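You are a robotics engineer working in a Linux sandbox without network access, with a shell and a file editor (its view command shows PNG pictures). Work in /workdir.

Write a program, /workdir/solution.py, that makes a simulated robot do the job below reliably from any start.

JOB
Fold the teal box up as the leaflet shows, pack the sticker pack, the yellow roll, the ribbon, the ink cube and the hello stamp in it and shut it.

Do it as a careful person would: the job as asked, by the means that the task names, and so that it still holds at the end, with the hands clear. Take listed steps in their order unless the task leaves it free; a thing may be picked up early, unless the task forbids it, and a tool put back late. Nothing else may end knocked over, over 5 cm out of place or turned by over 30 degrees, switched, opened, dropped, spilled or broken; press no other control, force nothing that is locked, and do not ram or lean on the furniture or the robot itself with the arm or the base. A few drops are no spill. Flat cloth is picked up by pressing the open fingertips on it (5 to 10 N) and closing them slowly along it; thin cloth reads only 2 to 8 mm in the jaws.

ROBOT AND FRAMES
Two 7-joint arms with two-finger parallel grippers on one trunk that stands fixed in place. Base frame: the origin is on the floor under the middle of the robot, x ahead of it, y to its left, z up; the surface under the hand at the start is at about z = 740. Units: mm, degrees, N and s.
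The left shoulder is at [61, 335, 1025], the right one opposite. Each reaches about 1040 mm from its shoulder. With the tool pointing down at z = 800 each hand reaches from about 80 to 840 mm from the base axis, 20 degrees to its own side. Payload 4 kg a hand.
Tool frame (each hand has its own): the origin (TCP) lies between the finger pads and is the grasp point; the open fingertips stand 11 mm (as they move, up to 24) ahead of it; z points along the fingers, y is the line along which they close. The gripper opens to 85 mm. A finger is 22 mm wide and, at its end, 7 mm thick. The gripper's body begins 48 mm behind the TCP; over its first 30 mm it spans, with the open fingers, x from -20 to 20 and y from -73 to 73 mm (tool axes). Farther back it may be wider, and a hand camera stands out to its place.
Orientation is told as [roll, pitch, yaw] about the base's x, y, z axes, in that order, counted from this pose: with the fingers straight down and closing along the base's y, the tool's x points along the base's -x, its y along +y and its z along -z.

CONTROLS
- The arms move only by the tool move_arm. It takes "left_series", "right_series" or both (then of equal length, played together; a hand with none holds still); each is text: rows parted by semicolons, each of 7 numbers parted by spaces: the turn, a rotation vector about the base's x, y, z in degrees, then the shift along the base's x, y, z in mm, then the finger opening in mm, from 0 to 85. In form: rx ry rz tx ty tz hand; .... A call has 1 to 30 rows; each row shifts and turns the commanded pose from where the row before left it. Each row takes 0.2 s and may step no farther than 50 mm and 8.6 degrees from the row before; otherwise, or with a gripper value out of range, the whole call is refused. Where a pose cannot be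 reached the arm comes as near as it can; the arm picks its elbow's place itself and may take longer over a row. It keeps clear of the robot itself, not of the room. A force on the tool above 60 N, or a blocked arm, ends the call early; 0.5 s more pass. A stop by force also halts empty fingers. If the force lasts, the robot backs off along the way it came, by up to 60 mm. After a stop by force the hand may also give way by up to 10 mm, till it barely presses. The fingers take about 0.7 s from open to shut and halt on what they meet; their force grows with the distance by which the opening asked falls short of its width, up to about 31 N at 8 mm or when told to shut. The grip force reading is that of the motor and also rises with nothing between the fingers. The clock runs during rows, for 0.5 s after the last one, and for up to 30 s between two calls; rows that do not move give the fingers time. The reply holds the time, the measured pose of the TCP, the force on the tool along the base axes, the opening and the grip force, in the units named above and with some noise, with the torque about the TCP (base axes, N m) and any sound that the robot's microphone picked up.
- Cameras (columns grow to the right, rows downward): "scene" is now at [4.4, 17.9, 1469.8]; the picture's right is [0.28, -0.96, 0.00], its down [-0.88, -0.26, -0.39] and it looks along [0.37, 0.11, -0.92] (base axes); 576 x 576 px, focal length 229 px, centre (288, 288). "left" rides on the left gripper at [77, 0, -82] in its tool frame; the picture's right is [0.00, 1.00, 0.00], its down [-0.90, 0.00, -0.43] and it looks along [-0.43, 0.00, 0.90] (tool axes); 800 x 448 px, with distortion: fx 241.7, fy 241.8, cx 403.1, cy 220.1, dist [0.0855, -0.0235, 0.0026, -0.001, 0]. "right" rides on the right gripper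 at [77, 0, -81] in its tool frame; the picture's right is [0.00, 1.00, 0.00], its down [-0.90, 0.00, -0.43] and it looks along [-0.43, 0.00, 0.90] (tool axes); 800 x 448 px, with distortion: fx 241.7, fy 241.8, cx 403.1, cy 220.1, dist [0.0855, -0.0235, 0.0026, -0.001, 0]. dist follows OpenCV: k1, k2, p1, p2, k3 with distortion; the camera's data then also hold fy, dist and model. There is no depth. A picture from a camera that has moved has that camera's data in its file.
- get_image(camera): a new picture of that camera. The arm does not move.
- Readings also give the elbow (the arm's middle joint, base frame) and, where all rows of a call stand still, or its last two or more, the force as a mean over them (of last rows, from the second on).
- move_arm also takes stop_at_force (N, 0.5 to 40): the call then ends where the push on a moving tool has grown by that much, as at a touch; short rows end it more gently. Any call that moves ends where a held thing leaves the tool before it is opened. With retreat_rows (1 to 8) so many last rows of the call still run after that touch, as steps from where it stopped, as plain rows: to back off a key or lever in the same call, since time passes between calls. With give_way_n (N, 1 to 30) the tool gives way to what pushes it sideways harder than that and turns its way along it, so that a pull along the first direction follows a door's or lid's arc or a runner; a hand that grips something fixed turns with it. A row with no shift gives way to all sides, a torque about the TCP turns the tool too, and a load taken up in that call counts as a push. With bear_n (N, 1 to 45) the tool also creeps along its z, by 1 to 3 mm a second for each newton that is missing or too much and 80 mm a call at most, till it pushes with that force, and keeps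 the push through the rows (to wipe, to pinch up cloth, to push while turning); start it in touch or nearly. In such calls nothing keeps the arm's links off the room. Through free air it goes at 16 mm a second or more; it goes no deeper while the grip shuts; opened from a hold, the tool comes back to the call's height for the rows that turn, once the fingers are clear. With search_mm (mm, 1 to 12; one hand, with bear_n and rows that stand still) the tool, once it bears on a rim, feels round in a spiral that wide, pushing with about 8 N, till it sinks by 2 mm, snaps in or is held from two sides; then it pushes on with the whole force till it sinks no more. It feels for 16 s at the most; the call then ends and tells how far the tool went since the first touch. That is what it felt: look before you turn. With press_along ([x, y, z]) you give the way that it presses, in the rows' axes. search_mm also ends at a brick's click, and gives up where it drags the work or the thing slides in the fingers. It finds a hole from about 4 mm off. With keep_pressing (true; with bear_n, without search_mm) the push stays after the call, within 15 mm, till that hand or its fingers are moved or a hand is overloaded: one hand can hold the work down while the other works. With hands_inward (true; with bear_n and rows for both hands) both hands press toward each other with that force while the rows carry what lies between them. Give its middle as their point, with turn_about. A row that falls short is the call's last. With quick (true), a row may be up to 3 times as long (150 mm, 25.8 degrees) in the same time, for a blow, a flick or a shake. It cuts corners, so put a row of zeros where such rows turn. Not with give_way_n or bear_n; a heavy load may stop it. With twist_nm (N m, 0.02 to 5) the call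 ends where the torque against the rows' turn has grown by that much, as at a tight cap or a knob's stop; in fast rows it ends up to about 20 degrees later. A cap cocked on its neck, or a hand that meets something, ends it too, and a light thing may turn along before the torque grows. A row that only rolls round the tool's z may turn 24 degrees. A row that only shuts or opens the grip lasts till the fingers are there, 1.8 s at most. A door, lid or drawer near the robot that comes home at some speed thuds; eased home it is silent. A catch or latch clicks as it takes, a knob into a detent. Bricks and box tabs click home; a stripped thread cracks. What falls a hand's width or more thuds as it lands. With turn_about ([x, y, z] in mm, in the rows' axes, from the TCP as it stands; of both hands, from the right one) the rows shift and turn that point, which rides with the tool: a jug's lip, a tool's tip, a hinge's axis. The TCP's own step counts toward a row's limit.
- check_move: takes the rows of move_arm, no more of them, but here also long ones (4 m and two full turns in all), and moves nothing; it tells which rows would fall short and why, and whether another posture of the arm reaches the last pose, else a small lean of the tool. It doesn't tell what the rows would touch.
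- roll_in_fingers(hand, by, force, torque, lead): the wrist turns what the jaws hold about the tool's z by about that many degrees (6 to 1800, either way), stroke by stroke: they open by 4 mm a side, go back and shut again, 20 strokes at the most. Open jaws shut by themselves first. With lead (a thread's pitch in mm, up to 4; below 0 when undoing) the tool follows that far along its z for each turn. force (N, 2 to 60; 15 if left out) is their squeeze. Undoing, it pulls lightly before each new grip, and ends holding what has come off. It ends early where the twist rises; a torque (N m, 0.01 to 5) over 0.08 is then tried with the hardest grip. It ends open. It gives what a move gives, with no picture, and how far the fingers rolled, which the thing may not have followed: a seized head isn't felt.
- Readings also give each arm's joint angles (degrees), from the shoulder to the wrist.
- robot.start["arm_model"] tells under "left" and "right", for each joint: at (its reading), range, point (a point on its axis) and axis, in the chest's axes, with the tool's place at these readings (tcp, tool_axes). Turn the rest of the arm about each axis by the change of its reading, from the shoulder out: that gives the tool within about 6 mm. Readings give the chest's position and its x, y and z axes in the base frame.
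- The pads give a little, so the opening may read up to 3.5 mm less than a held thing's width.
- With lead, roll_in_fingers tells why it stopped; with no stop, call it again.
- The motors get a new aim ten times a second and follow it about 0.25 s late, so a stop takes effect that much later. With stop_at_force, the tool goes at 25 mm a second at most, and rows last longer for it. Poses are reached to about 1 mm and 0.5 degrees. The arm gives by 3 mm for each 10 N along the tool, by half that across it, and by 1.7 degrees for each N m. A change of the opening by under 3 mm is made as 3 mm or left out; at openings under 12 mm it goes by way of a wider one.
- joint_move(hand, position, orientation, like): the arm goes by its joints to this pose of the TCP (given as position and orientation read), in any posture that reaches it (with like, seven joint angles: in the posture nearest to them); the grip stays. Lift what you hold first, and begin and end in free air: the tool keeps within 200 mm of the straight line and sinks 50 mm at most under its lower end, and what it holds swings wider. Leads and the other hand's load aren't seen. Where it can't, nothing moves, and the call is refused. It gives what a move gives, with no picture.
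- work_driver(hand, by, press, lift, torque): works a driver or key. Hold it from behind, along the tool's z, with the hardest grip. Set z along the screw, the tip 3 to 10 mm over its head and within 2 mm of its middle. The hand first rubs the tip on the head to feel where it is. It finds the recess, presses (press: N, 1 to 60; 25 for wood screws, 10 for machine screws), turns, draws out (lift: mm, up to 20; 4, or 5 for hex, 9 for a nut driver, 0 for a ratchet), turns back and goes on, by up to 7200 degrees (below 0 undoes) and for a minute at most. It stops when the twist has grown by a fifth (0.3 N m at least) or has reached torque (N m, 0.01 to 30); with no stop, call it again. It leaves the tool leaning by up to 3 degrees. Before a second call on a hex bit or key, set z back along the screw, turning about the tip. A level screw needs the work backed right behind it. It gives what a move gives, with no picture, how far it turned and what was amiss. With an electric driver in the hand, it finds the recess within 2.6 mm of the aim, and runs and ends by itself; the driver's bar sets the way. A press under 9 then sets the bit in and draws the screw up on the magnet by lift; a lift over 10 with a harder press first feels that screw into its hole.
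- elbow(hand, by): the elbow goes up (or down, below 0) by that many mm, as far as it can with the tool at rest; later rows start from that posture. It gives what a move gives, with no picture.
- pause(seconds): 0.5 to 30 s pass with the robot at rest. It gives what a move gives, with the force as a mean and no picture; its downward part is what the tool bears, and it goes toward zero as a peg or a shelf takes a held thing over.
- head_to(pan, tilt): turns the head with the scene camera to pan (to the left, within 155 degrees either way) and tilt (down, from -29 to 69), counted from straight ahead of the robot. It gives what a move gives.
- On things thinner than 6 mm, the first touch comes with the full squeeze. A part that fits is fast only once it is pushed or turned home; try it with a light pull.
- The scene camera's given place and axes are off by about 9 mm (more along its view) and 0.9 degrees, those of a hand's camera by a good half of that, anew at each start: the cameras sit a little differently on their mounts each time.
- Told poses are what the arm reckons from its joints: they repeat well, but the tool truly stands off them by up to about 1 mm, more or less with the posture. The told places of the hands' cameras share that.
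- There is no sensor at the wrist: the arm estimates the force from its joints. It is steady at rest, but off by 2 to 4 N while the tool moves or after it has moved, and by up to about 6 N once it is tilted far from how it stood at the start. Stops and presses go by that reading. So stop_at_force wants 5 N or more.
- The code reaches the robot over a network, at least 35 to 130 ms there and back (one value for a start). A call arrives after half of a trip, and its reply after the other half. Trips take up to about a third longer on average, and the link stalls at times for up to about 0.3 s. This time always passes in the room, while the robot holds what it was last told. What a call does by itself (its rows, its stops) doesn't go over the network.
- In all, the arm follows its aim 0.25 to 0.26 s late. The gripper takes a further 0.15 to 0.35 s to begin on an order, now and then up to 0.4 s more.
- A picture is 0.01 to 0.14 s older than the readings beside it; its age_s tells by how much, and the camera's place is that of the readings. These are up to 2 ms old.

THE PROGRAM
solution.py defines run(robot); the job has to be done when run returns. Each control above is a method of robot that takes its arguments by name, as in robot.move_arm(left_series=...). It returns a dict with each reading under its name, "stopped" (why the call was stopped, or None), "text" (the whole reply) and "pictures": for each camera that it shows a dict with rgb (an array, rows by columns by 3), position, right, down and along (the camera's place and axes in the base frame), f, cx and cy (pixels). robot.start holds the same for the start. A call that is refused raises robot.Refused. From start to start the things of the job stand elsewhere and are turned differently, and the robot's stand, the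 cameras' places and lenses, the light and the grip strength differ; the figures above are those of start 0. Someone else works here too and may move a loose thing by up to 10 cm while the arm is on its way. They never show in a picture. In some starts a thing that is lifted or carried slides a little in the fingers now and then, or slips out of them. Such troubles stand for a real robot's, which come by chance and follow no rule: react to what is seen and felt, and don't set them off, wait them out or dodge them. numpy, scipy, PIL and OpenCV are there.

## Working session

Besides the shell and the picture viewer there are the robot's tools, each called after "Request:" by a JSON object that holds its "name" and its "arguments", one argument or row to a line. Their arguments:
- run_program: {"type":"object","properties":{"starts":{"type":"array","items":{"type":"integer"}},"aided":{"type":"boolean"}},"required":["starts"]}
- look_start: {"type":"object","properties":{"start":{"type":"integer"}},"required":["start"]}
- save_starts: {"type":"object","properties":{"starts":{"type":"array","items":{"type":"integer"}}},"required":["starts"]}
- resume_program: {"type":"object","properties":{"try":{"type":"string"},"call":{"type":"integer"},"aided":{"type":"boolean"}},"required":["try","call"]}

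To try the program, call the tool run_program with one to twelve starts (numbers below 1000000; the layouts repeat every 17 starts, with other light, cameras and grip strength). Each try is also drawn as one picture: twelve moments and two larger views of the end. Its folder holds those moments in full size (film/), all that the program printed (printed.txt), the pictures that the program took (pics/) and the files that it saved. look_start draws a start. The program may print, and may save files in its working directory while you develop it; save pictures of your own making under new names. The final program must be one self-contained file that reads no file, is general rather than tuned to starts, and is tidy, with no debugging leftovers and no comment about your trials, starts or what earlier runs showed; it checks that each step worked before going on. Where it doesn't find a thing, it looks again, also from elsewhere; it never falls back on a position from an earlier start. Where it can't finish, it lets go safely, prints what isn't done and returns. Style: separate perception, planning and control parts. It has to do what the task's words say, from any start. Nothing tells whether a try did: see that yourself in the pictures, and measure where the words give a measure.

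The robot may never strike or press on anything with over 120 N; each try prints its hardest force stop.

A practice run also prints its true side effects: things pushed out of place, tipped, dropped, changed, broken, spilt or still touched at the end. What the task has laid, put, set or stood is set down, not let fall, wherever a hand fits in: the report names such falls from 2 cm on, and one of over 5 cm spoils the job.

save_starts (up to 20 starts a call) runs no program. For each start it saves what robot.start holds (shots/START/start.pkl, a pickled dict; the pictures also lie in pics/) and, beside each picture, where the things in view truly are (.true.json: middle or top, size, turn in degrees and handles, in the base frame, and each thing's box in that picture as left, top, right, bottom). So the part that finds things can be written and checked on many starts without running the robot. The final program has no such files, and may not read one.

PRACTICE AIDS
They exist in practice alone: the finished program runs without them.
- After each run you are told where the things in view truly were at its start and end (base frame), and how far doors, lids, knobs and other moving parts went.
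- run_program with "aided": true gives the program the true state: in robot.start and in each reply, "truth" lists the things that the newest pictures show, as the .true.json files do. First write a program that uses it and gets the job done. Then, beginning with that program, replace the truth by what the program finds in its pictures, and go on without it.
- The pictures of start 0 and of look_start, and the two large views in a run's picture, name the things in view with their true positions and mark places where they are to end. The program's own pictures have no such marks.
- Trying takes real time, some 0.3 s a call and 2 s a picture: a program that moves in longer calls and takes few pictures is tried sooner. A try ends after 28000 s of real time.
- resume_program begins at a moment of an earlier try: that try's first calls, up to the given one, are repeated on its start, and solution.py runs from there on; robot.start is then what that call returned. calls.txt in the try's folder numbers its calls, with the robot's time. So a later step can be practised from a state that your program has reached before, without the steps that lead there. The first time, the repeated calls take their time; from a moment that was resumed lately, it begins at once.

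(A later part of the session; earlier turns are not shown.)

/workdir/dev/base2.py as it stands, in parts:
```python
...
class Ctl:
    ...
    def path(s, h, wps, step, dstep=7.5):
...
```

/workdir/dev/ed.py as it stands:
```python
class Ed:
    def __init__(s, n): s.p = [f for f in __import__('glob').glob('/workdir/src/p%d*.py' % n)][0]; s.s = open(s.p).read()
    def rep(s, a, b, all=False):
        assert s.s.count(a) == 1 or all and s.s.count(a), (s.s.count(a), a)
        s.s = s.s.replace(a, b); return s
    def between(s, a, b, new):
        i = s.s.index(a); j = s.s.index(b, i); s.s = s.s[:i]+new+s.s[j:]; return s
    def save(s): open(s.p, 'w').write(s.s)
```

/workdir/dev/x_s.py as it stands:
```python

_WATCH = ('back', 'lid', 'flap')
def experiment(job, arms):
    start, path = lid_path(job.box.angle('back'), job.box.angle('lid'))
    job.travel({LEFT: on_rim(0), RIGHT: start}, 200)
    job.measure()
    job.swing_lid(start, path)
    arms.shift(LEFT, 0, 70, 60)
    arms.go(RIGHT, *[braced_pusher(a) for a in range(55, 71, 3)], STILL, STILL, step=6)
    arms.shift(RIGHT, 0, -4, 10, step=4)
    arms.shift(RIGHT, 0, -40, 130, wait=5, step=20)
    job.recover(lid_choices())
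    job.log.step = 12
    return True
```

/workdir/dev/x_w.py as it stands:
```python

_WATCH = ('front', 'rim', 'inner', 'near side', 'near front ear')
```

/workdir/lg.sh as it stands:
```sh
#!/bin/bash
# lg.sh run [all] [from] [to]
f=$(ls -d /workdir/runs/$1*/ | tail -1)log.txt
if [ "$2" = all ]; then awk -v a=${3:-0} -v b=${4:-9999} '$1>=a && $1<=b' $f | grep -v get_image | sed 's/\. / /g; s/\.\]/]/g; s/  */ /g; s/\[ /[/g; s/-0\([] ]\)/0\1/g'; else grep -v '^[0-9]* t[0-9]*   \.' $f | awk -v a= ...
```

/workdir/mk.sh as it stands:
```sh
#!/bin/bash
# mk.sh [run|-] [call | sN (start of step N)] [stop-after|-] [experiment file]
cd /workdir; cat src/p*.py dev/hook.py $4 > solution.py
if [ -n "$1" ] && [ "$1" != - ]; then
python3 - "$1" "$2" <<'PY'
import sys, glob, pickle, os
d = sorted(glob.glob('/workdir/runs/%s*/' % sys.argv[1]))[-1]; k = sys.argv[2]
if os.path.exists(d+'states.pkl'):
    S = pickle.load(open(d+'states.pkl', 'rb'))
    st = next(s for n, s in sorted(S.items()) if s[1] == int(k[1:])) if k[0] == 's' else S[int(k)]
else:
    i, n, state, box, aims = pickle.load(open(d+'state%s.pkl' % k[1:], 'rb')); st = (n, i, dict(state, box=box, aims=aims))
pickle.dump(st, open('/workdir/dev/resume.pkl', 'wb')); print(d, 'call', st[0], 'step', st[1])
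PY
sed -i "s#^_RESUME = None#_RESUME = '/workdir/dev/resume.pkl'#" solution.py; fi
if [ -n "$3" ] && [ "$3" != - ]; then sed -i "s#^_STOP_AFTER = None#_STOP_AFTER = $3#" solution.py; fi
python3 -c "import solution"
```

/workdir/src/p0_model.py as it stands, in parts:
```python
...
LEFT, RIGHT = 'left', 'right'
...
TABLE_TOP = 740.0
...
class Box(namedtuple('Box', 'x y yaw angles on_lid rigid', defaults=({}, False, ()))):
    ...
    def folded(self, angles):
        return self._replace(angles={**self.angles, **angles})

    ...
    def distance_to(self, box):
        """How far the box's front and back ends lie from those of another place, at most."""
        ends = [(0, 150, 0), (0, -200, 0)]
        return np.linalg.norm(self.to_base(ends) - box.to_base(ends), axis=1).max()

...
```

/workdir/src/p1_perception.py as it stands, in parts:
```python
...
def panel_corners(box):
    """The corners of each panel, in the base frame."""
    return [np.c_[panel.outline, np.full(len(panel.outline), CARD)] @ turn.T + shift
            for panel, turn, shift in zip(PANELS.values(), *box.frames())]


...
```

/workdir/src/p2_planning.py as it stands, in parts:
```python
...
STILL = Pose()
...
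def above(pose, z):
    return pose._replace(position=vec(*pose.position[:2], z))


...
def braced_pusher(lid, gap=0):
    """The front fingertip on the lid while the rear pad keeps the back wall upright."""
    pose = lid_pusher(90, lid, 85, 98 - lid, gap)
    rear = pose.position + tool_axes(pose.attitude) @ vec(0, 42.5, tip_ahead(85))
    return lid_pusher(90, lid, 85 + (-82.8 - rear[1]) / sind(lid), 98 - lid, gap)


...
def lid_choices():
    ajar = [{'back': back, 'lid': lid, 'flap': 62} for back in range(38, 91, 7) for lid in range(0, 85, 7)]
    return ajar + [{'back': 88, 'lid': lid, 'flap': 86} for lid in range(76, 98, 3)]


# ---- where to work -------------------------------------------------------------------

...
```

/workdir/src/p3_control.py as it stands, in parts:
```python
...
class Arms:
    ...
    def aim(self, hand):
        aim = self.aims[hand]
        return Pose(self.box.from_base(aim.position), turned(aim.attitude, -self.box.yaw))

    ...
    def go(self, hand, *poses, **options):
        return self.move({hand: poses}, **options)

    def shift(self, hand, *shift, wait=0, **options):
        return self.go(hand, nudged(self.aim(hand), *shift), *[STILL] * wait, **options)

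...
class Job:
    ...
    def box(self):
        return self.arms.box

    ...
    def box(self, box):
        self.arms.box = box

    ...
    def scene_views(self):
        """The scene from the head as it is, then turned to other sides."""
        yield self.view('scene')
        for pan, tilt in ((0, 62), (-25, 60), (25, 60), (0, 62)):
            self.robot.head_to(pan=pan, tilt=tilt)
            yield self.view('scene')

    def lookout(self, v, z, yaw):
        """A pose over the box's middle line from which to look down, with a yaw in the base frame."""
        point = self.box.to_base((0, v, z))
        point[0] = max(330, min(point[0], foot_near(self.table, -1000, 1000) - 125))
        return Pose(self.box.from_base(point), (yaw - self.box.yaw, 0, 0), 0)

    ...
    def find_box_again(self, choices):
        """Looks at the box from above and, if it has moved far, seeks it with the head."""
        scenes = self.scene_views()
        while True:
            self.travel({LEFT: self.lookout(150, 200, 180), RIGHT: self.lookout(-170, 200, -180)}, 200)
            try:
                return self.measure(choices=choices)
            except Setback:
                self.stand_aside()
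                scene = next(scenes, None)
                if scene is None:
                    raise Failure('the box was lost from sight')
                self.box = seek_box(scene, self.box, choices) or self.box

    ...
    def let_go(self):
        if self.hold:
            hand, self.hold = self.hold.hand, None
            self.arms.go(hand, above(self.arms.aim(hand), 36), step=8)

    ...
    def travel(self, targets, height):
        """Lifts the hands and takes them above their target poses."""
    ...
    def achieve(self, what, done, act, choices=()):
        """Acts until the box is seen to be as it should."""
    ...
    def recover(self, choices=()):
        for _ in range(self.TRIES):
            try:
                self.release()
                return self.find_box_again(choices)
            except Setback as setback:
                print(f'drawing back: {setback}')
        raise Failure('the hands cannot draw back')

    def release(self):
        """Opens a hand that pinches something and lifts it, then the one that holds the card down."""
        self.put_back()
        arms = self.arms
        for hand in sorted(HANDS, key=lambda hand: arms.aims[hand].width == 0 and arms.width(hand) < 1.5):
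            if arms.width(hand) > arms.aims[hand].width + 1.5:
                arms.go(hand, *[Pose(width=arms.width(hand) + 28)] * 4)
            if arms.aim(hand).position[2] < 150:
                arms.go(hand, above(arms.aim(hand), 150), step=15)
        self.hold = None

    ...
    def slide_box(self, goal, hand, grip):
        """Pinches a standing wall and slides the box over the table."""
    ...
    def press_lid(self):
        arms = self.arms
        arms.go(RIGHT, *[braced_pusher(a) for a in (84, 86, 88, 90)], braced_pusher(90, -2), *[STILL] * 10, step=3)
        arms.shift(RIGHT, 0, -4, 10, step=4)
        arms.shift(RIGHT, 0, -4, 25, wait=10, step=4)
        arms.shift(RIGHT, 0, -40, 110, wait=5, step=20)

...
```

View /workdir/runs/077_start52/film.png

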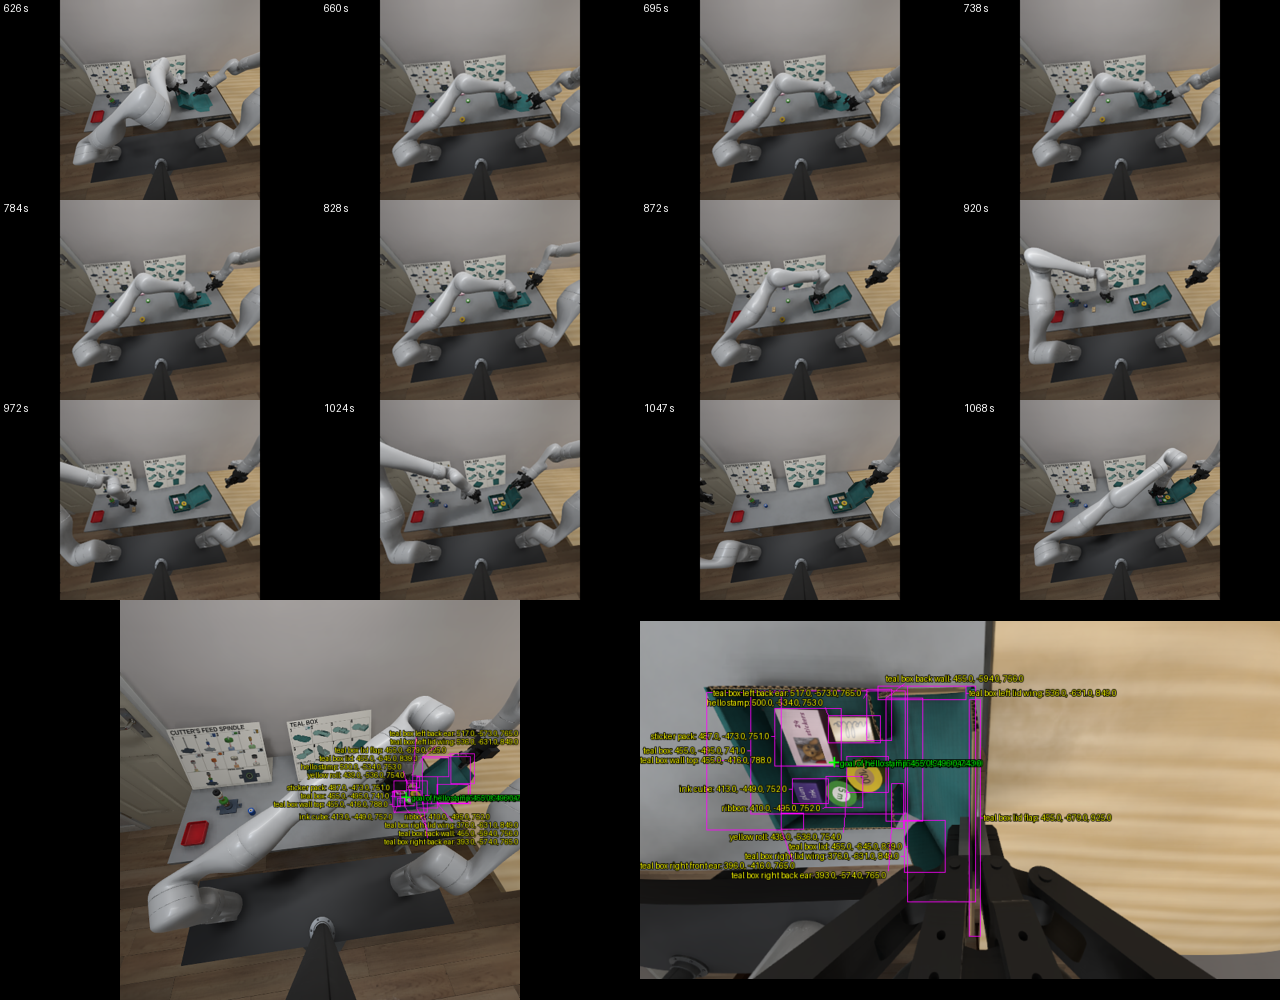

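```bash
cd /workdir && cat > /tmp/e1.py <<'E'
import sys; sys.path.insert(0,'/workdir/dev')
from ed import Ed
e = Ed(2)
e.rep('''# ---- where to work ---''', '''def headroom(box, choices):
    """A height at which the hands are clear of the box, whichever way it has sprung."""
    top = max(np.vstack(panel_corners(box.folded(angles)))[:, 2].max() for angles in ({}, *choices))
    return max(200, top - TABLE_TOP + 48)


# ---- where to work ---''')
e.save()
e = Ed(3)
e.rep('''        scenes = self.scene_views()
        while True:
            self.travel({LEFT: self.lookout(150, 200, 180), RIGHT: self.lookout(-170, 200, -180)}, 200)
''', '''        scenes, height = self.scene_views(), headroom(self.box, choices)
        while True:
            self.travel({LEFT: self.lookout(150, height, 180), RIGHT: self.lookout(-170, height, -180)}, height)
''')
e.rep('''                self.release()
                return self.find''', '''                self.release(headroom(self.box, choices))
                return self.find''')
e.rep("    def release(self):", "    def release(self, height):")
e.rep('''            if arms.aim(hand).position[2] < 150:
                arms.go(hand, above(arms.aim(hand), 150), step=15)
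''', '''            if arms.aim(hand).position[2] < height - 1:
                arms.go(hand, above(arms.aim(hand), height), step=15)
''')
e.rep('''        try:
            self.release()
''', '''        try:
            self.release(headroom(self.box, lid_choices()))
''')
e.rep("arms.shift(RIGHT, 0, -40, 110, wait=5, step=20)", "arms.shift(RIGHT, 0, -40, 175, wait=5, step=20)")
e.save()
E
python3 /tmp/e1.py; sed -i 's/arms.shift(RIGHT, 0, -40, 130, wait=5, step=20)/arms.shift(RIGHT, 0, -40, 190, wait=5, step=20)/; s/job.recover(lid_choices())/job.measure(choices=lid_choices())/' dev/x_s.py;  ./mk.sh 076_start52 434 - dev/x_s.py
```

```text
/workdir/runs/076_start52/ call 434 step 11
```

Request:
{"name": "resume_program", "arguments": {
  "try": "076_start52",
  "call": 434,
  "aided": true
}}

```text
start 52: the program ran to its end; ended at 1117 s after 40 calls; force stops 0; side effects: none; picture: runs/078_start52/film.png
truly, at the start (base frame, mm): teal box middle [402.0, -199.0, 741.0], turned 170.0 degrees; sticker pack middle [590.0, 133.0, 748.0], turned -83.0 degrees; teal box inside top [401.0, -201.0, 743.0], turned 170.0 degrees; yellow roll middle [290.0, 123.0, 751.0], turned -173.0 degrees; ribbon middle [481.0, 64.0, 749.0], turned 157.0 degrees; ink cube middle [654.0, 103.0, 749.0], turned 2.0 degrees; hello stamp middle [401.0, 202.0, 750.0], turned -180.0 degrees; black thumb nut middle [500.0, 400.0, 867.0], turned -90.0 degrees; white drive gear middle [500.0, 400.0, 853.0], turned -90.0 degrees; orange collar middle [500.0, 400.0, 841.0], turned -90.0 degrees; ball bearing middle [500.0, 400.0, 829.0], turned -90.0 degrees; brass sleeve middle [500.0, 400.0, 815.0], turned -90.0 degrees; green guide wheel middle [500.0,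 400.0, 801.0], turned -90.0 degrees; new roller middle [450.0, 280.0, 754.0], turned -90.0 degrees; worn roller middle [500.0, 400.0, 782.0], turned -90.0 degrees; teal box leaflet middle [696.0, -181.0, 873.0], turned -92.0 degrees
truly, at the end (base frame, mm): teal box middle [410.0, -229.0, 741.0], turned -175.0 degrees; teal box inside top [410.0, -230.0, 743.0], turned -175.0 degrees; teal box wall top middle [403.0, -151.0, 788.0], turned to 73.9 degrees (shut 90.0, open 0.0); teal box front wall middle [402.0, -147.0, 764.0], turned to 89.7 degrees (shut 90.0, open 0.0); teal box inner wall middle [403.0, -154.0, 766.0], turned to 104.9 degrees (shut 90.0, open 0.0); teal box lid flap middle [403.0, -159.0, 768.0], turned to 86.8 degrees (shut 90.0, open 0.0); teal box left front ear middle [461.0, -145.0, 764.0], turned to 89.6 degrees (shut 90.0, open 0.0); teal box lid middle [410.0, -236.0, 786.0], turned to 92.8 degrees (shut 90.0, open 0.0); teal box right lid wing middle [331.0, -240.0, 769.0], turned to 100.0 degrees (shut 90.0, open 0.0); teal box left lid wing middle [491.0, -225.0, 769.0], turned to 92.1 degrees (shut 90.0, open 0.0); teal box right side middle [323.0, -236.0, 764.0], turned to 89.1 degrees (shut 90.0, open 0.0); teal box left side middle [496.0, -221.0, 764.0], turned to 89.1 degrees (shut 90.0, open 0.0); teal box back wall middle [417.0, -311.0, 764.0], turned to 87.3 degrees (shut 90.0, open 0.0); teal box leaflet middle [732.0, -153.0, 873.0], turned -84.0 degrees; new roller middle [450.0, 280.0, 754.0], turned -90.0 degrees
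truly, parts that move: teal box right side turns from 90 (shut) to 0 (open) degrees: 88.4 at the start, 88.4 to 89.1 on the way, 89.1 at the end; teal box wall top turns from 90 (shut) to 0 (open) degrees: 73.5 at the start, 73.5 to 73.9 on the way, 73.9 at the end; teal box right back ear turns from 90 (shut) to 0 (open) degrees: 87.1 at the start, 87.1 to 90.1 on the way, 89.7 at the end; teal box right front ear turns from 90 (shut) to 0 (open) degrees: 89.9 at the start, 89.6 to 90.8 on the way, 89.6 at the end; teal box lid flap turns from 90 (shut) to 0 (open) degrees: 51.6 at the start, 51.4 to 109.8 on the way, 86.8 at the end; teal box inner wall turns from 90 (shut) to 0 (open) degrees: 105.3 at the start, 104.9 to 105.3 on the way, 104.9 at the end; teal box front wall turns from 90 (shut) to 0 (open) degrees: 89.7 at the start, 89.6 to 90.6 on the way, 89.7 at the end; teal box back wall turns from 90 (shut) to 0 (open) degrees: 39.5 at the start, 39.5 to 90.6 on the way, 87.3 at the end
done t=1117
```

```bash
cd /workdir && W=330 ./lg.sh 078 all 434 490 | sed 's/right_joint angles[^]]*\]//; s/, approached as far as the arm can//; s/ fs .* back / back /' | cut -c1-200 | tail -32; ls runs/068_start52/film runs/076_start52/film; python3 - <<'E'
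from PIL import Image
import glob
a=sorted(glob.glob('/workdir/runs/068_start52/film/*'))[:12]; b=sorted(glob.glob('/workdir/runs/076_start52/film/*'))[:12]
fs=[a[0],a[5],a[6],a[7],a[8],a[10],a[11],b[0],b[1],b[2],b[7],b[11]]
W=Image.new('RGB',(1400,810))
for k,f in enumerate(fs):
    im=Image.open(f); s=im.size[0]/576; W.paste(im.crop([int(x*s) for x in (190,130,470,346)]).resize((350,270)),(k%4*350,k//4*270))
W.save('/workdir/pics/m.png'); print([f.split('/')[-1] for f in fs])
E
```

```text
443 t1016 swing_lid 1997 l [1 127 84] F[0 -1 -1] w0.0 r [0 -62 71] F[1 0 1] w85.1 j20,47 back=90.6 lid=49.3 flap=51.5 
444 t1018 experiment 2169 l [0 197 144] F[2 -1 -2] w0.0 r [0 -62 71] F[1 0 0] w85.1 j25,47 back=90.6 lid=49.2 flap=51.5 
445 t1020 experiment 2170 l [0 197 144] F[-1 -1 -1] w0.0 r [-1 -51 65] F[3 -1 1] w85.1 j25,34 back=90.5 lid=65.6 flap=51.5 
446 t1021 experiment 2171 l [0 197 144] F[-1 -1 -1] w0.0 r [-1 -55 75] F[3 0 -1] w85.1 j25,36 back=90.5 lid=57.6 flap=51.5 
447 t1025 experiment 2172 l [0 197 144] F[-1 0 -1] w0.0 r [0 -95 265] F[2 0 -2] w85.1 j25,72 back=90.5 lid=31.1 flap=51.5 
449 t1025 M 0.88 0.73 all 0.82 [409.8 -230.8 5.1] err [-0.2 -0.8 0.1] back 45/90 lid 35/31 flap 63/52 fw 92/92 nw 101/100
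449 t1025 ===== 12 shutting the box
450 t1052 fly 1418 l [41 790 261] F[0 0 0] w0.0 r [0 -104 265] F[3 0 -2] w85.1 j93,72 back=48.1 lid=31.1 flap=51.5 
451 t1058 fly 1418 l [41 790 261] F[1 0 0] w0.0 r [-23 -43 105] F[2 -1 0] w69.2 j93,46 back=48.1 lid=31.1 flap=51.5 
452 t1058 T right ribbon [-45.1 -1.7 -5.1] e[1 -0.5 0 ] roll [-14.7 -44 -5.1] e[3.1 -1.9 0 ] pack [31.9 22.4 -0.6] e[0.6 0.3 -0.5] stamp [47.5 -40.1 -93.6] e[2.7 -0.6 -3.5]
453 t1072 fly 1418 l [41 790 261] F[1 0 0] w0.0 r [-45 -1 150] F[4 0 -1] w85.1 j93,42 back=48.1 lid=31.1 flap=51.5 
454 t1072 M 0.82 all 0.82 [409.7 -230.2 5.1] err [-0.3 -0.2 0.1] back 46/48 lid 34/31 flap 63/52 fw 92/92 nw 100/100
454 t1072 T right ribbon [-46.4 -1.8 -5.1] e[-0.4 -0.1 0 ] cube [-44.1 42.7 -90.6] e[1 -0.6 -0.5] roll [-17.5 -42.8 -5.1] e[0.1 -0.4 0 ] pack [31.1 22.4 -0.6] e[-0.3 0.8 -0.5] stamp [45.2 -39.2 -90.6]
455 t1078 fly 1418 l [0 81 200] F[1 0 -1] w0.0 r [0 -209 200] F[2 1 0] w85.1 j40,78 back=48.1 lid=31.1 flap=51.5 
457 t1078 M 0.87 0.41 all 0.70 [409.3 -231.1 5.2] err [-0.7 -1.1 0.2] back 50/48 lid 29/31 flap 62/52 fw 93/92 nw 101/100
458 t1081 swing_lid 1990 l [0 82 83] F[2 0 -1] w0.0 r [0 -208 200] F[2 0 0] w85.1 j22,78 back=48.1 lid=31.1 flap=51.5 
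459 t1082 swing_lid 1992 l [1 81 74] F[1 1 10] w0.0 r [0 -208 200] F[2 1 0] w85.1 j21,78 back=48.1 lid=31.0 flap=51.5 
460 t1084 swing_lid 1995 l [1 81 74] F[1 1 9] w0.0 r [-1 -209 100] F[2 -1 0] w85.1 j21,66 back=48.1 lid=31.0 flap=51.5 
461 t1090 swing_lid 1996 l [1 81 74] F[1 2 10] w0.0 r [0 -61 71] F[3 -1 1] w85.1 j21,47 back=88.2 lid=53.7 flap=51.5 
462 t1092 swing_lid 1997 l [0 127 84] F[-1 0 0] w0.0 r [0 -61 71] F[2 -1 1] w85.1 j19,47 back=88.2 lid=53.6 flap=51.5 
463 t1094 tuck_flap 2002 l [0 127 108] F[0 -1 0] w0.0 r [-1 -50 65] F[1 0 2] w85.1 j56,35 back=90.5 lid=67.6 flap=51.4 
464 t1095 tuck_flap 2004 l [0 127 108] F[0 -1 0] w0.0 r [0 -50 65] F[1 0 2] w85.1 j56,35 back=90.5 lid=67.6 flap=51.4 
465 t1099 tuck_flap 2005 l [0 73 94] F[1 4 1] w0.0 r [0 -52 64] F[2 -2 -1] w85.1 j61,35 back=85.5 lid=74.8 flap=109.8 
466 t1102 tuck_flap 2007 l [-1 81 75] F[2 3 0] w0.0 r [0 -45 61] F[3 -3 3] w85.9 j57,29 back=87.0 lid=82.3 flap=100.0 
467 t1103 tuck_flap 2009 l [-1 104 82] F[1 0 -2] w0.0 r [0 -45 60] F[4 -2 2] w85.5 j55,29 back=87.1 lid=83.1 flap=91.8 
468 t1104 tuck_flap 2010 l [-1 175 142] F[0 -1 0] w0.0 r [0 -45 59] F[3 -2 2] w85.5 j57,29 back=87.1 lid=83.4 flap=91.7 
469 t1108 press_lid 2014 l [-1 175 141] F[1 0 -1] w0.0 r [0 -42 52] F[2 0 2] w85.1 j57,26 back=87.3 lid=92.7 flap=86.8 
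470 t1109 press_lid 2015 l [-1 175 141] F[1 0 -1] w0.0 r [0 -46 61] F[2 2 -2] w85.1 j57,28 back=87.3 lid=92.8 flap=86.8 
471 t1113 press_lid 2016 l [-1 175 141] F[1 0 -1] w0.0 r [0 -50 86] F[2 1 -1] w85.1 j57,33 back=87.3 lid=92.8 flap=86.8 
472 t1117 press_lid 2017 l [-1 175 141] F[1 0 -1] w0.0 r [0 -90 261] F[3 1 -2] w85.1 j57,67 back=87.3 lid=92.8 flap=86.8 
474 t1117 M 0.56 0.75 all 0.72 [408 -229.5 5.3] err [-2 -0.5 0.3] back 86/87 lid 90/93 flap 86/87 fw 93/92 nw 101/100
474 t1117 !! done t=1117
runs/068_start52/film:
00_0s.png
01_24s.png
02_51s.png
03_91s.png
04_120s.png
05_157s.png
06_205s.png
07_257s.png
08_332s.png
09_434s.png
10_540s.png
11_641s.png

runs/076_start52/film:
00_626s.png
01_660s.png
02_695s.png
03_695s.png
04_738s.png
05_784s.png
06_828s.png
07_872s.png
08_920s.png
09_920s.png
10_972s.png
11_996s.png
['00_0s.png', '05_157s.png', '06_205s.png', '07_257s.png', '08_332s.png', '10_540s.png', '11_641s.png', '00_626s.png', '01_660s.png', '02_695s.png', '07_872s.png', '11_996s.png']
```

View /workdir/pics/m.png

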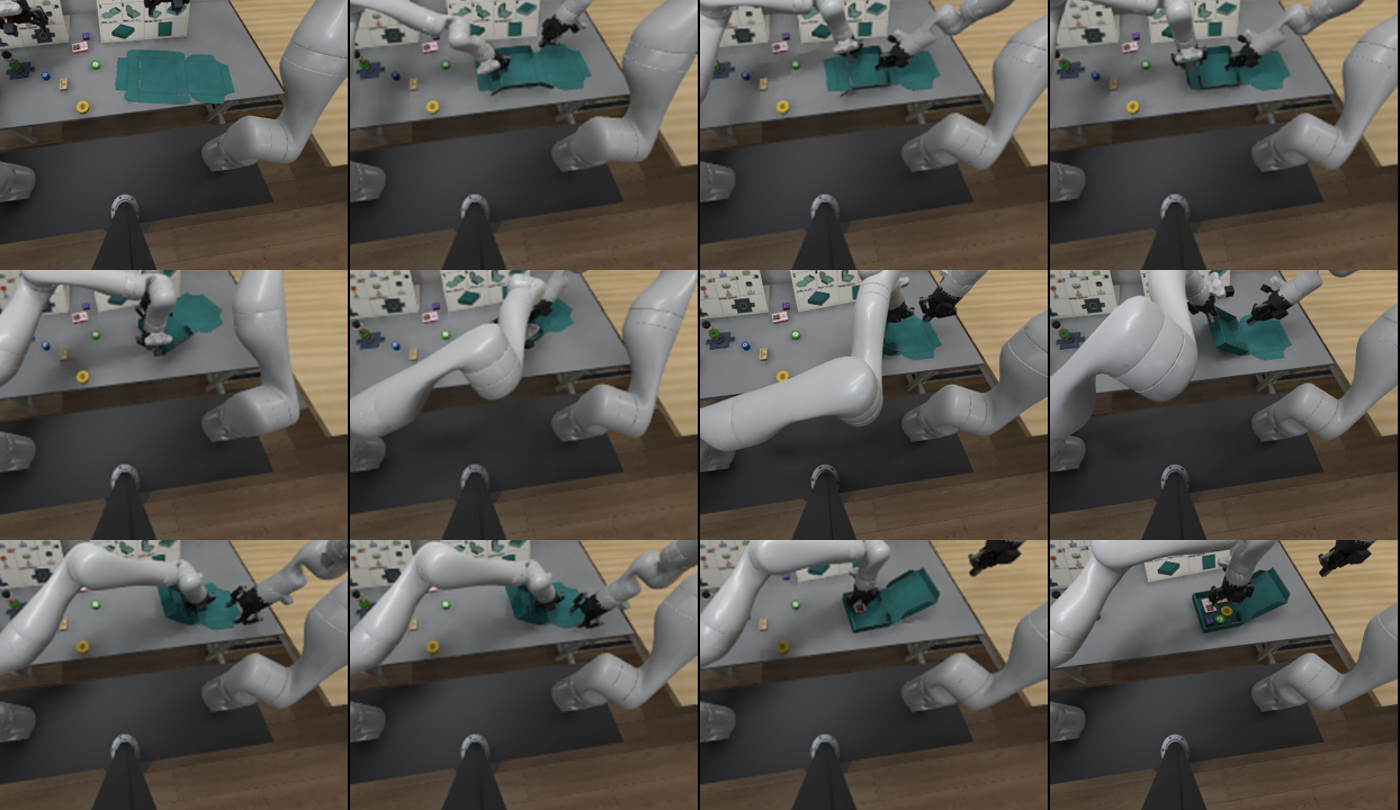

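```bash
cd /workdir && cat > /tmp/e1.py <<'E'
import sys; sys.path.insert(0,'/workdir/dev')
from ed import Ed
e = Ed(3)
e.rep("self.table = self.clutter = self.hold = self.load = None", "self.table = self.clutter = self.hold = self.load = self.slide = None")
e.rep('''        for _ in range(self.TRIES):
            box = self.box
            self.travel({hand: start,''', '''        for _ in range(self.TRIES):
            self.bring_back()
            box = self.box
            self.travel({hand: start,''')
e.rep('''        self.achieve('sliding the box', lambda: self.box.distance_to(goal) < 12, act)
''', '''        self.slide = goal, hand, grip
        self.achieve('sliding the box', lambda: self.box.distance_to(goal) < 12, act)

    def bring_back(self):
        """Slides the box back if it has been pushed far from where it was last slid to."""
        if self.slide and not self.box.on_lid and self.box.distance_to(self.slide[0]) > 60:
            self.let_go()
            self.slide_box(*self.slide)
''')
e.save()
E
python3 /tmp/e1.py; cat > dev/x_s.py <<'E'

_WATCH = ('back', 'lid', 'flap')
def experiment(job, arms):
    job.pack = lambda name: None
    real = job.tuck_flap
    def fake(lid):
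        job.tuck_flap = real
        arms.shift(LEFT, 0, 70, 60)
        arms.go(RIGHT, *[braced_pusher(a) for a in range(55, 83, 3)], STILL, STILL, step=6)
    job.tuck_flap = fake
    job.log.step = 12
    return True
E
./mk.sh 076_start52 434 - dev/x_s.py
```

```text
/workdir/runs/076_start52/ call 434 step 11
```

Request:
{"name": "resume_program", "arguments": {
  "try": "076_start52",
  "call": 434,
  "aided": true
}}

```text
start 52: the program ran to its end; ended at 1081 s after 37 calls; force stops 0; side effects: none; picture: runs/079_start52/film.png
truly, at the start (base frame, mm): teal box middle [402.0, -199.0, 741.0], turned 170.0 degrees; sticker pack middle [590.0, 133.0, 748.0], turned -83.0 degrees; teal box inside top [401.0, -201.0, 743.0], turned 170.0 degrees; yellow roll middle [290.0, 123.0, 751.0], turned -173.0 degrees; ribbon middle [481.0, 64.0, 749.0], turned 157.0 degrees; ink cube middle [654.0, 103.0, 749.0], turned 2.0 degrees; hello stamp middle [401.0, 202.0, 750.0], turned -180.0 degrees; black thumb nut middle [500.0, 400.0, 867.0], turned -90.0 degrees; white drive gear middle [500.0, 400.0, 853.0], turned -90.0 degrees; orange collar middle [500.0, 400.0, 841.0], turned -90.0 degrees; ball bearing middle [500.0, 400.0, 829.0], turned -90.0 degrees; brass sleeve middle [500.0, 400.0, 815.0], turned -90.0 degrees; green guide wheel middle [500.0, 400.0, 801.0], turned -90.0 degrees; new roller middle [450.0, 280.0, 754.0], turned -90.0 degrees; worn roller middle [500.0, 400.0, 782.0], turned -90.0 degrees; teal box leaflet middle [696.0, -181.0, 873.0], turned -92.0 degrees
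truly, at the end (base frame, mm): teal box middle [410.0, -234.0, 741.0], turned -175.0 degrees; teal box inside top [410.0, -236.0, 743.0], turned -175.0 degrees; teal box wall top middle [403.0, -156.0, 788.0], turned to 73.9 degrees (shut 90.0, open 0.0); teal box front wall middle [403.0, -153.0, 764.0], turned to 89.6 degrees (shut 90.0, open 0.0); teal box lid flap middle [404.0, -164.0, 773.0], turned to 88.0 degrees (shut 90.0, open 0.0); teal box inner wall middle [404.0, -160.0, 766.0], turned to 104.9 degrees (shut 90.0, open 0.0); teal box left front ear middle [461.0, -151.0, 765.0], turned to 89.6 degrees (shut 90.0, open 0.0); teal box lid middle [411.0, -242.0, 789.0], turned to 91.2 degrees (shut 90.0, open 0.0); teal box right lid wing middle [331.0, -245.0, 772.0], turned to 99.0 degrees (shut 90.0, open 0.0); teal box left lid wing middle [492.0, -231.0, 772.0], turned to 90.8 degrees (shut 90.0, open 0.0); teal box right side middle [324.0, -242.0, 764.0], turned to 88.9 degrees (shut 90.0, open 0.0); teal box left side middle [497.0, -227.0, 764.0], turned to 88.9 degrees (shut 90.0, open 0.0); teal box back wall middle [417.0, -317.0, 764.0], turned to 87.0 degrees (shut 90.0, open 0.0); teal box leaflet middle [732.0, -153.0, 873.0], turned -84.0 degrees; new roller middle [450.0, 280.0, 754.0], turned -90.0 degrees
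truly, parts that move: teal box right side turns from 90 (shut) to 0 (open) degrees: 88.4 at the start, 88.4 to 88.9 on the way, 88.9 at the end; teal box wall top turns from 90 (shut) to 0 (open) degrees: 73.5 at the start, 73.5 to 73.9 on the way, 73.9 at the end; teal box right back ear turns from 90 (shut) to 0 (open) degrees: 87.1 at the start, 87.1 to 90.1 on the way, 89.3 at the end; teal box right front ear turns from 90 (shut) to 0 (open) degrees: 89.9 at the start, 89.6 to 90.7 on the way, 89.6 at the end; teal box lid flap turns from 90 (shut) to 0 (open) degrees: 51.6 at the start, 40.1 to 107.9 on the way, 88 at the end; teal box inner wall turns from 90 (shut) to 0 (open) degrees: 105.3 at the start, 104.9 to 105.3 on the way, 104.9 at the end; teal box front wall turns from 90 (shut) to 0 (open) degrees: 89.7 at the start, 89.6 to 90.6 on the way, 89.6 at the end; teal box back wall turns from 90 (shut) to 0 (open) degrees: 39.5 at the start, 39.5 to 90.6 on the way, 87 at the end
done t=1081
```

```bash
cd /workdir && W=330 ./lg.sh 079 all 442 520 | sed 's/right_joint angles[^]]*\]//; s/, approached as far as the arm can//; s/ fs .* back / back /' | cut -c1-200 | head -50
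```

```text
442 t1015 swing_lid 2004 l [0 81 74] F[-1 1 9] w0.0 r [0 -62 71] F[2 0 0] w85.1 j21,46 back=90.6 lid=49.6 flap=51.5 
443 t1016 swing_lid 2005 l [0 127 84] F[1 0 -1] w0.0 r [0 -62 71] F[1 0 0] w85.1 j19,46 back=90.6 lid=49.6 flap=51.5 
444 t1018 fake 2177 l [1 197 143] F[1 -1 -1] w0.0 r [0 -62 71] F[1 0 0] w85.1 j25,46 back=90.6 lid=49.5 flap=51.5 
445 t1021 fake 2178 l [1 197 143] F[1 -1 -1] w0.0 r [0 -46 59] F[2 -1 1] w85.1 j25,28 back=90.5 lid=79.3 flap=51.5 
446 t1024 press_lid 2022 l [1 197 143] F[1 -2 -1] w0.0 r [0 -42 55] F[1 2 9] w85.9 j25,26 back=90.4 lid=86.6 flap=51.5 
447 t1025 press_lid 2023 l [1 197 143] F[1 -2 -2] w0.0 r [-1 -47 61] F[2 1 -1] w85.1 j25,28 back=87.9 lid=84.8 flap=51.5 
448 t1029 press_lid 2024 l [1 197 143] F[1 -1 -2] w0.0 r [-1 -51 86] F[1 0 -2] w85.1 j25,32 back=84.2 lid=71.0 flap=40.1 
449 t1033 press_lid 2025 l [1 197 143] F[1 -2 -2] w0.0 r [0 -90 261] F[1 0 -3] w85.1 j25,67 back=84.2 lid=49.3 flap=40.4 
451 t1033 M 0.88 0.75 all 0.84 [410.3 -232.5 5.4] err [0.3 -1.5 0.4] back 55/84 lid 45/49 flap 62/40 fw 92/92 nw 101/100
452 t1044 fly 1418 l [1 82 201] F[1 0 0] w0.0 r [0 -164 200] F[2 0 0] w85.1 j39,76 back=51.3 lid=49.3 flap=40.4 
454 t1044 M 0.90 0.51 all 0.75 [410.2 -232 5.3] err [0.2 -1 0.3] back 53/51 lid 47/49 flap 61/40 fw 92/92 nw 101/100
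455 t1047 swing_lid 1998 l [0 82 83] F[1 0 0] w0.0 r [0 -164 200] F[2 1 0] w85.1 j23,76 back=51.3 lid=49.3 flap=40.4 
456 t1048 swing_lid 2000 l [1 80 75] F[0 1 10] w0.0 r [0 -164 200] F[2 0 0] w85.1 j20,76 back=51.3 lid=49.3 flap=40.4 
457 t1050 swing_lid 2003 l [1 80 75] F[0 1 10] w0.0 r [0 -163 116] F[1 -1 1] w85.1 j20,65 back=51.3 lid=49.3 flap=40.4 
458 t1054 swing_lid 2004 l [1 80 75] F[0 1 10] w0.0 r [0 -61 74] F[1 -2 10] w83.6 j20,51 back=84.4 lid=63.1 flap=42.0 
459 t1056 swing_lid 2005 l [0 127 83] F[0 -2 -1] w0.0 r [0 -61 74] F[2 -1 10] w83.6 j19,51 back=84.4 lid=66.1 flap=42.0 
460 t1058 tuck_flap 2010 l [1 127 108] F[0 0 -1] w0.0 r [1 -50 68] F[2 -2 8] w84.0 j57,38 back=89.1 lid=70.4 flap=42.0 
461 t1059 tuck_flap 2012 l [1 127 108] F[0 0 -1] w0.0 r [1 -50 67] F[2 -1 8] w84.0 j57,38 back=89.2 lid=70.4 flap=42.0 
462 t1064 tuck_flap 2013 l [0 74 92] F[1 3 -1] w0.0 r [1 -52 69] F[2 -4 10] w84.7 j61,38 back=84.7 lid=73.5 flap=107.9 
463 t1066 tuck_flap 2015 l [0 81 75] F[0 2 -1] w0.0 r [1 -46 63] F[1 -3 12] w85.5 j58,31 back=86.1 lid=82.5 flap=99.1 
464 t1068 tuck_flap 2017 l [-1 105 81] F[0 0 -2] w0.0 r [1 -46 63] F[2 -3 10] w85.1 j55,31 back=86.2 lid=83.0 flap=90.8 
465 t1069 tuck_flap 2018 l [-1 175 142] F[1 0 -1] w0.0 r [1 -46 63] F[1 -3 10] w85.1 j56,31 back=86.3 lid=83.2 flap=90.8 
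466 t1072 press_lid 2022 l [-1 175 141] F[1 0 0] w0.0 r [1 -43 57] F[3 -2 15] w84.7 j57,27 back=87.1 lid=91.2 flap=88.1 
467 t1074 press_lid 2023 l [-1 175 141] F[1 0 0] w0.0 r [0 -45 61] F[3 1 1] w85.5 j57,29 back=87.0 lid=91.2 flap=88.0 
468 t1078 press_lid 2024 l [-1 175 141] F[1 0 0] w0.0 r [0 -50 86] F[2 0 -2] w85.1 j57,34 back=87.0 lid=91.2 flap=88.0 
469 t1081 press_lid 2025 l [-1 175 141] F[1 0 0] w0.0 r [0 -90 261] F[2 1 0] w85.1 j57,67 back=87.0 lid=91.2 flap=88.0 
471 t1081 M 0.65 0.89 all 0.85 [408.7 -234.8 4.8] err [-1.3 -0.8 -0.2] back 86/87 lid 90/91 flap 86/88 fw 92/91 nw 101/99
471 t1081 !! done t=1081
```

```bash
cd /workdir && rm -rf src_bak_2100 && cp -r src src_bak_0010 && ./mk.sh - - - dev/x_w.py
```

```text
(no output)
```

Request:
{"name": "run_program", "arguments": {
  "starts": [60,61,62,63,64,65,66,67,68,69,70,72],
  "aided": true
}}

```text
start 60: the program ran to its end; ended at 935 s after 368 calls; force stops 0; side effects: none; picture: runs/080_start60/film.png
truly, at the start (base frame, mm): teal box middle [376.0, -192.0, 741.0], turned -176.0 degrees; sticker pack middle [473.0, 83.0, 748.0], turned -174.0 degrees; teal box inside top [376.0, -194.0, 743.0], turned -176.0 degrees; yellow roll middle [307.0, 186.0, 751.0], turned -172.0 degrees; ribbon middle [432.0, 206.0, 749.0], turned -9.0 degrees; ink cube middle [358.0, 81.0, 749.0], turned -38.0 degrees; hello stamp middle [298.0, 79.0, 750.0], turned 76.0 degrees; teal box leaflet middle [664.0, -269.0, 873.0], turned -87.0 degrees; black thumb nut middle [450.0, 400.0, 867.0], turned -90.0 degrees; white drive gear middle [450.0, 400.0, 853.0], turned -90.0 degrees; teal box left back ear middle [492.0, -288.0, 741.0], turned to 0.0 degrees (shut 90.0, open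 0.0); teal box left side middle [485.0, -184.0, 741.0], turned to 0.0 degrees (shut 90.0, open 0.0); orange collar middle [450.0, 400.0, 841.0], turned -90.0 degrees; ball bearing middle [450.0, 400.0, 829.0], turned -90.0 degrees; teal box back wall middle [384.0, -296.0, 741.0], turned to -0.0 degrees (shut 90.0, open 0.0); brass sleeve middle [450.0, 400.0, 815.0], turned -90.0 degrees
truly, at the end (base frame, mm): teal box middle [379.0, -240.0, 741.0], turned -180.0 degrees; teal box inside top [379.0, -242.0, 743.0], turned -180.0 degrees; teal box wall top middle [378.0, -162.0, 787.0], turned to 80.4 degrees (shut 90.0, open 0.0); teal box front wall middle [378.0, -158.0, 764.0], turned to 89.4 degrees (shut 90.0, open 0.0); teal box inner wall middle [378.0, -165.0, 765.0], turned to 98.5 degrees (shut 90.0, open 0.0); teal box lid flap middle [378.0, -170.0, 769.0], turned to 87.3 degrees (shut 90.0, open 0.0); teal box left front ear middle [437.0, -161.0, 764.0], turned to 89.6 degrees (shut 90.0, open 0.0); teal box lid middle [379.0, -247.0, 787.0], turned to 92.3 degrees (shut 90.0, open 0.0); teal box left lid wing middle [458.0, -244.0, 770.0], turned to 99.3 degrees (shut 90.0, open 0.0); teal box right lid wing middle [298.0, -244.0, 770.0], turned to 92.6 degrees (shut 90.0, open 0.0); teal box right side middle [292.0, -241.0, 764.0], turned to 89.1 degrees (shut 90.0, open 0.0); teal box left side middle [466.0, -240.0, 764.0], turned to 89.1 degrees (shut 90.0, open 0.0); teal box back wall middle [379.0, -323.0, 764.0], turned to 87.5 degrees (shut 90.0, open 0.0); teal box leaflet middle [664.0, -269.0, 873.0], turned -87.0 degrees; new roller middle [400.0, 280.0, 754.0], turned -90.0 degrees
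truly, parts that move: teal box left back ear turns from 90 (shut) to 0 (open) degrees: 0 at the start, -56.3 to 160.1 on the way, 89.9 at the end; teal box left side turns from 90 (shut) to 0 (open) degrees: 0 at the start, 0 to 154.4 on the way, 89.1 at the end; teal box back wall turns from 90 (shut) to 0 (open) degrees: -0 at the start, -0.1 to 91.3 on the way, 87.5 at the end; teal box lid turns from 90 (shut) to 0 (open) degrees: 0 at the start, -0.3 to 92.3 on the way, 92.3 at the end; teal box inner wall turns from 90 (shut) to 0 (open) degrees: 0 at the start, 0 to 124 on the way, 98.5 at the end; teal box wall top turns from 90 (shut) to 0 (open) degrees: -0 at the start, -0 to 81.9 on the way, 80.4 at the end; teal box front wall turns from 90 (shut) to 0 (open) degrees: -0 at the start, -0.2 to 107.5 on the way, 89.4 at the end; teal box left lid wing turns from 90 (shut) to 0 (open) degrees: 0 at the start, 0 to 171.7 on the way, 99.3 at the end
locking the front wall: the doubled wall is not between the fingers
done t=935

start 61: the program ran to its end; ended at 969 s after 390 calls; force stops 0; side effects: none; picture: runs/080_start61/film.png
truly, at the start (base frame, mm): teal box middle [504.0, -100.0, 741.0], turned 147.0 degrees; sticker pack middle [374.0, 97.0, 748.0], turned -100.0 degrees; teal box inside top [503.0, -101.0, 743.0], turned 147.0 degrees; yellow roll middle [621.0, 199.0, 751.0], turned 55.0 degrees; ribbon middle [515.0, 188.0, 749.0], turned -36.0 degrees; ink cube middle [587.0, 317.0, 749.0], turned -132.0 degrees; hello stamp middle [439.0, 265.0, 750.0], turned 104.0 degrees; black thumb nut middle [550.0, 450.0, 867.0], turned -90.0 degrees; white drive gear middle [550.0, 450.0, 853.0], turned -90.0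 degrees; orange collar middle [550.0, 450.0, 841.0], turned -90.0 degrees; ball bearing middle [550.0, 450.0, 829.0], turned -90.0 degrees; brass sleeve middle [550.0, 450.0, 815.0], turned -90.0 degrees; green guide wheel middle [550.0, 450.0, 801.0], turned -90.0 degrees; worn roller middle [550.0, 450.0, 782.0], turned -90.0 degrees; new roller middle [500.0, 330.0, 754.0], turned -90.0 degrees; teal box back wall middle [447.0, -187.0, 741.0], turned to -0.0 degrees (shut 90.0, open 0.0)
truly, at the end (base frame, mm): teal box middle [451.0, -228.0, 741.0], turned -180.0 degrees; teal box inside top [451.0, -230.0, 743.0], turned -180.0 degrees; teal box wall top middle [450.0, -150.0, 787.0], turned to 81.1 degrees (shut 90.0, open 0.0); teal box front wall middle [450.0, -146.0, 764.0], turned to 89.4 degrees (shut 90.0, open 0.0); teal box inner wall middle [450.0, -153.0, 765.0], turned to 97.9 degrees (shut 90.0, open 0.0); teal box lid flap middle [450.0, -158.0, 768.0], turned to 87.2 degrees (shut 90.0, open 0.0); teal box left front ear middle [508.0, -149.0, 764.0], turned to 89.6 degrees (shut 90.0, open 0.0); teal box lid middle [451.0, -235.0, 786.0], turned to 92.4 degrees (shut 90.0, open 0.0); teal box left lid wing middle [530.0, -232.0, 769.0], turned to 98.3 degrees (shut 90.0, open 0.0); teal box right lid wing middle [369.0, -233.0, 769.0], turned to 91.6 degrees (shut 90.0, open 0.0); teal box left side middle [537.0, -228.0, 764.0], turned to 89.1 degrees (shut 90.0, open 0.0); teal box right side middle [364.0, -229.0, 764.0], turned to 89.1 degrees (shut 90.0, open 0.0); teal box back wall middle [451.0, -311.0, 764.0], turned to 87.5 degrees (shut 90.0, open 0.0); teal box leaflet middle [774.0, -139.0, 873.0], turned -90.0 degrees; new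 roller middle [500.0, 330.0, 754.0], turned -90.0 degrees
truly, parts that move: teal box back wall turns from 90 (shut) to 0 (open) degrees: -0 at the start, -0.2 to 91.3 on the way, 87.5 at the end; teal box lid turns from 90 (shut) to 0 (open) degrees: 0 at the start, -0.3 to 92.4 on the way, 92.4 at the end; teal box wall top turns from 90 (shut) to 0 (open) degrees: -0 at the start, -0 to 82.5 on the way, 81.1 at the end; teal box front wall turns from 90 (shut) to 0 (open) degrees: -0 at the start, -0.2 to 107.8 on the way, 89.4 at the end; teal box inner wall turns from 90 (shut) to 0 (open) degrees: 0 at the start, 0 to 121.6 on the way, 97.9 at the end; teal box right front ear turns from 90 (shut) to 0 (open) degrees: -0 at the start, -49.9 to 152.5 on the way, 89.6 at the end; teal box right lid wing turns from 90 (shut) to 0 (open) degrees: 0 at the start, 0 to 163.9 on the way, 91.6 at the end; teal box left lid wing turns from 90 (shut) to 0 (open) degrees: 0 at the start, 0 to 169.5 on the way, 98.3 at the end
locking the front wall: the doubled wall is not between the fingers
packing the sticker pack: it is not between the fingers
done t=969

start 62: the program ran to its end; ended at 871 s after 353 calls; force stops 0; side effects: none; picture: runs/080_start62/film.png
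truly, at the start (base frame, mm): teal box middle [414.0, -60.0, 741.0], turned -179.0 degrees; sticker pack middle [435.0, 315.0, 748.0], turned 164.0 degrees; teal box inside top [414.0, -61.0, 743.0], turned -179.0 degrees; yellow roll middle [379.0, 222.0, 751.0], turned 50.0 degrees; ribbon middle [534.0, 252.0, 749.0], turned -29.0 degrees; ink cube middle [320.0, 315.0, 749.0], turned 119.0 degrees; hello stamp middle [255.0, 129.0, 750.0], turned 14.0 degrees; black thumb nut middle [450.0, 500.0, 867.0], turned -90.0 degrees; white drive gear middle [450.0, 500.0, 853.0], turned -90.0 degrees; orange collar middle [450.0, 500.0, 841.0], turned -90.0 degrees; ball bearing middle [450.0, 500.0, 829.0], turned -90.0 degrees; brass sleeve middle [450.0, 500.0, 815.0], turned -90.0 degrees; green guide wheel middle [450.0, 500.0, 801.0], turned -90.0 degrees; feed spindle leaflet middle [679.0, 500.0, 873.0], turned -90.0 degrees; worn roller middle [450.0, 500.0, 782.0], turned -90.0 degrees; new roller middle [400.0, 380.0, 754.0], turned -90.0 degrees
truly, at the end (base frame, mm): teal box middle [402.0, -230.0, 741.0], turned -179.0 degrees; teal box inside top [402.0, -232.0, 743.0], turned -179.0 degrees; teal box wall top middle [400.0, -151.0, 787.0], turned to 85.2 degrees (shut 90.0, open 0.0); teal box front wall middle [400.0, -148.0, 764.0], turned to 89.4 degrees (shut 90.0, open 0.0); teal box lid flap middle [400.0, -160.0, 769.0], turned to 87.2 degrees (shut 90.0, open 0.0); teal box inner wall middle [400.0, -155.0, 765.0], turned to 93.9 degrees (shut 90.0, open 0.0); teal box left front ear middle [459.0, -150.0, 764.0], turned to 89.6 degrees (shut 90.0, open 0.0); teal box lid middle [402.0, -237.0, 787.0], turned to 92.4 degrees (shut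 90.0, open 0.0); teal box right lid wing middle [323.0, -236.0, 770.0], turned to 98.7 degrees (shut 90.0, open 0.0); teal box left lid wing middle [483.0, -232.0, 770.0], turned to 92.1 degrees (shut 90.0, open 0.0); teal box right side middle [315.0, -232.0, 764.0], turned to 89.1 degrees (shut 90.0, open 0.0); teal box left side middle [489.0, -228.0, 764.0], turned to 89.1 degrees (shut 90.0, open 0.0); teal box back wall middle [404.0, -313.0, 764.0], turned to 87.4 degrees (shut 90.0, open 0.0); teal box leaflet middle [680.0, -11.0, 873.0], turned -91.0 degrees
truly, parts that move: teal box inner wall turns from 90 (shut) to 0 (open) degrees: 0 at the start, 0 to 108.3 on the way, 93.9 at the end; teal box wall top turns from 90 (shut) to 0 (open) degrees: -0 at the start, -0 to 98.2 on the way, 85.2 at the end; teal box lid turns from 90 (shut) to 0 (open) degrees: 0 at the start, -0.3 to 92.4 on the way, 92.4 at the end; teal box front wall turns from 90 (shut) to 0 (open) degrees: -0 at the start, -0.1 to 90.8 on the way, 89.4 at the end; teal box back wall turns from 90 (shut) to 0 (open) degrees: -0 at the start, -0.2 to 91 on the way, 87.4 at the end; teal box right lid wing turns from 90 (shut) to 0 (open) degrees: 0 at the start, 0 to 170.2 on the way, 98.7 at the end; teal box right front ear turns from 90 (shut) to 0 (open) degrees: -0 at the start, -46 to 149.1 on the way, 89.6 at the end; teal box right back ear turns from 90 (shut) to 0 (open) degrees: 0 at the start, -45.9 to 153.8 on the way, 89.3 at the end
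done t=870

start 63: the program ran to its end; ended at 905 s after 364 calls; force stops 0; side effects: none; picture: runs/080_start63/film.png
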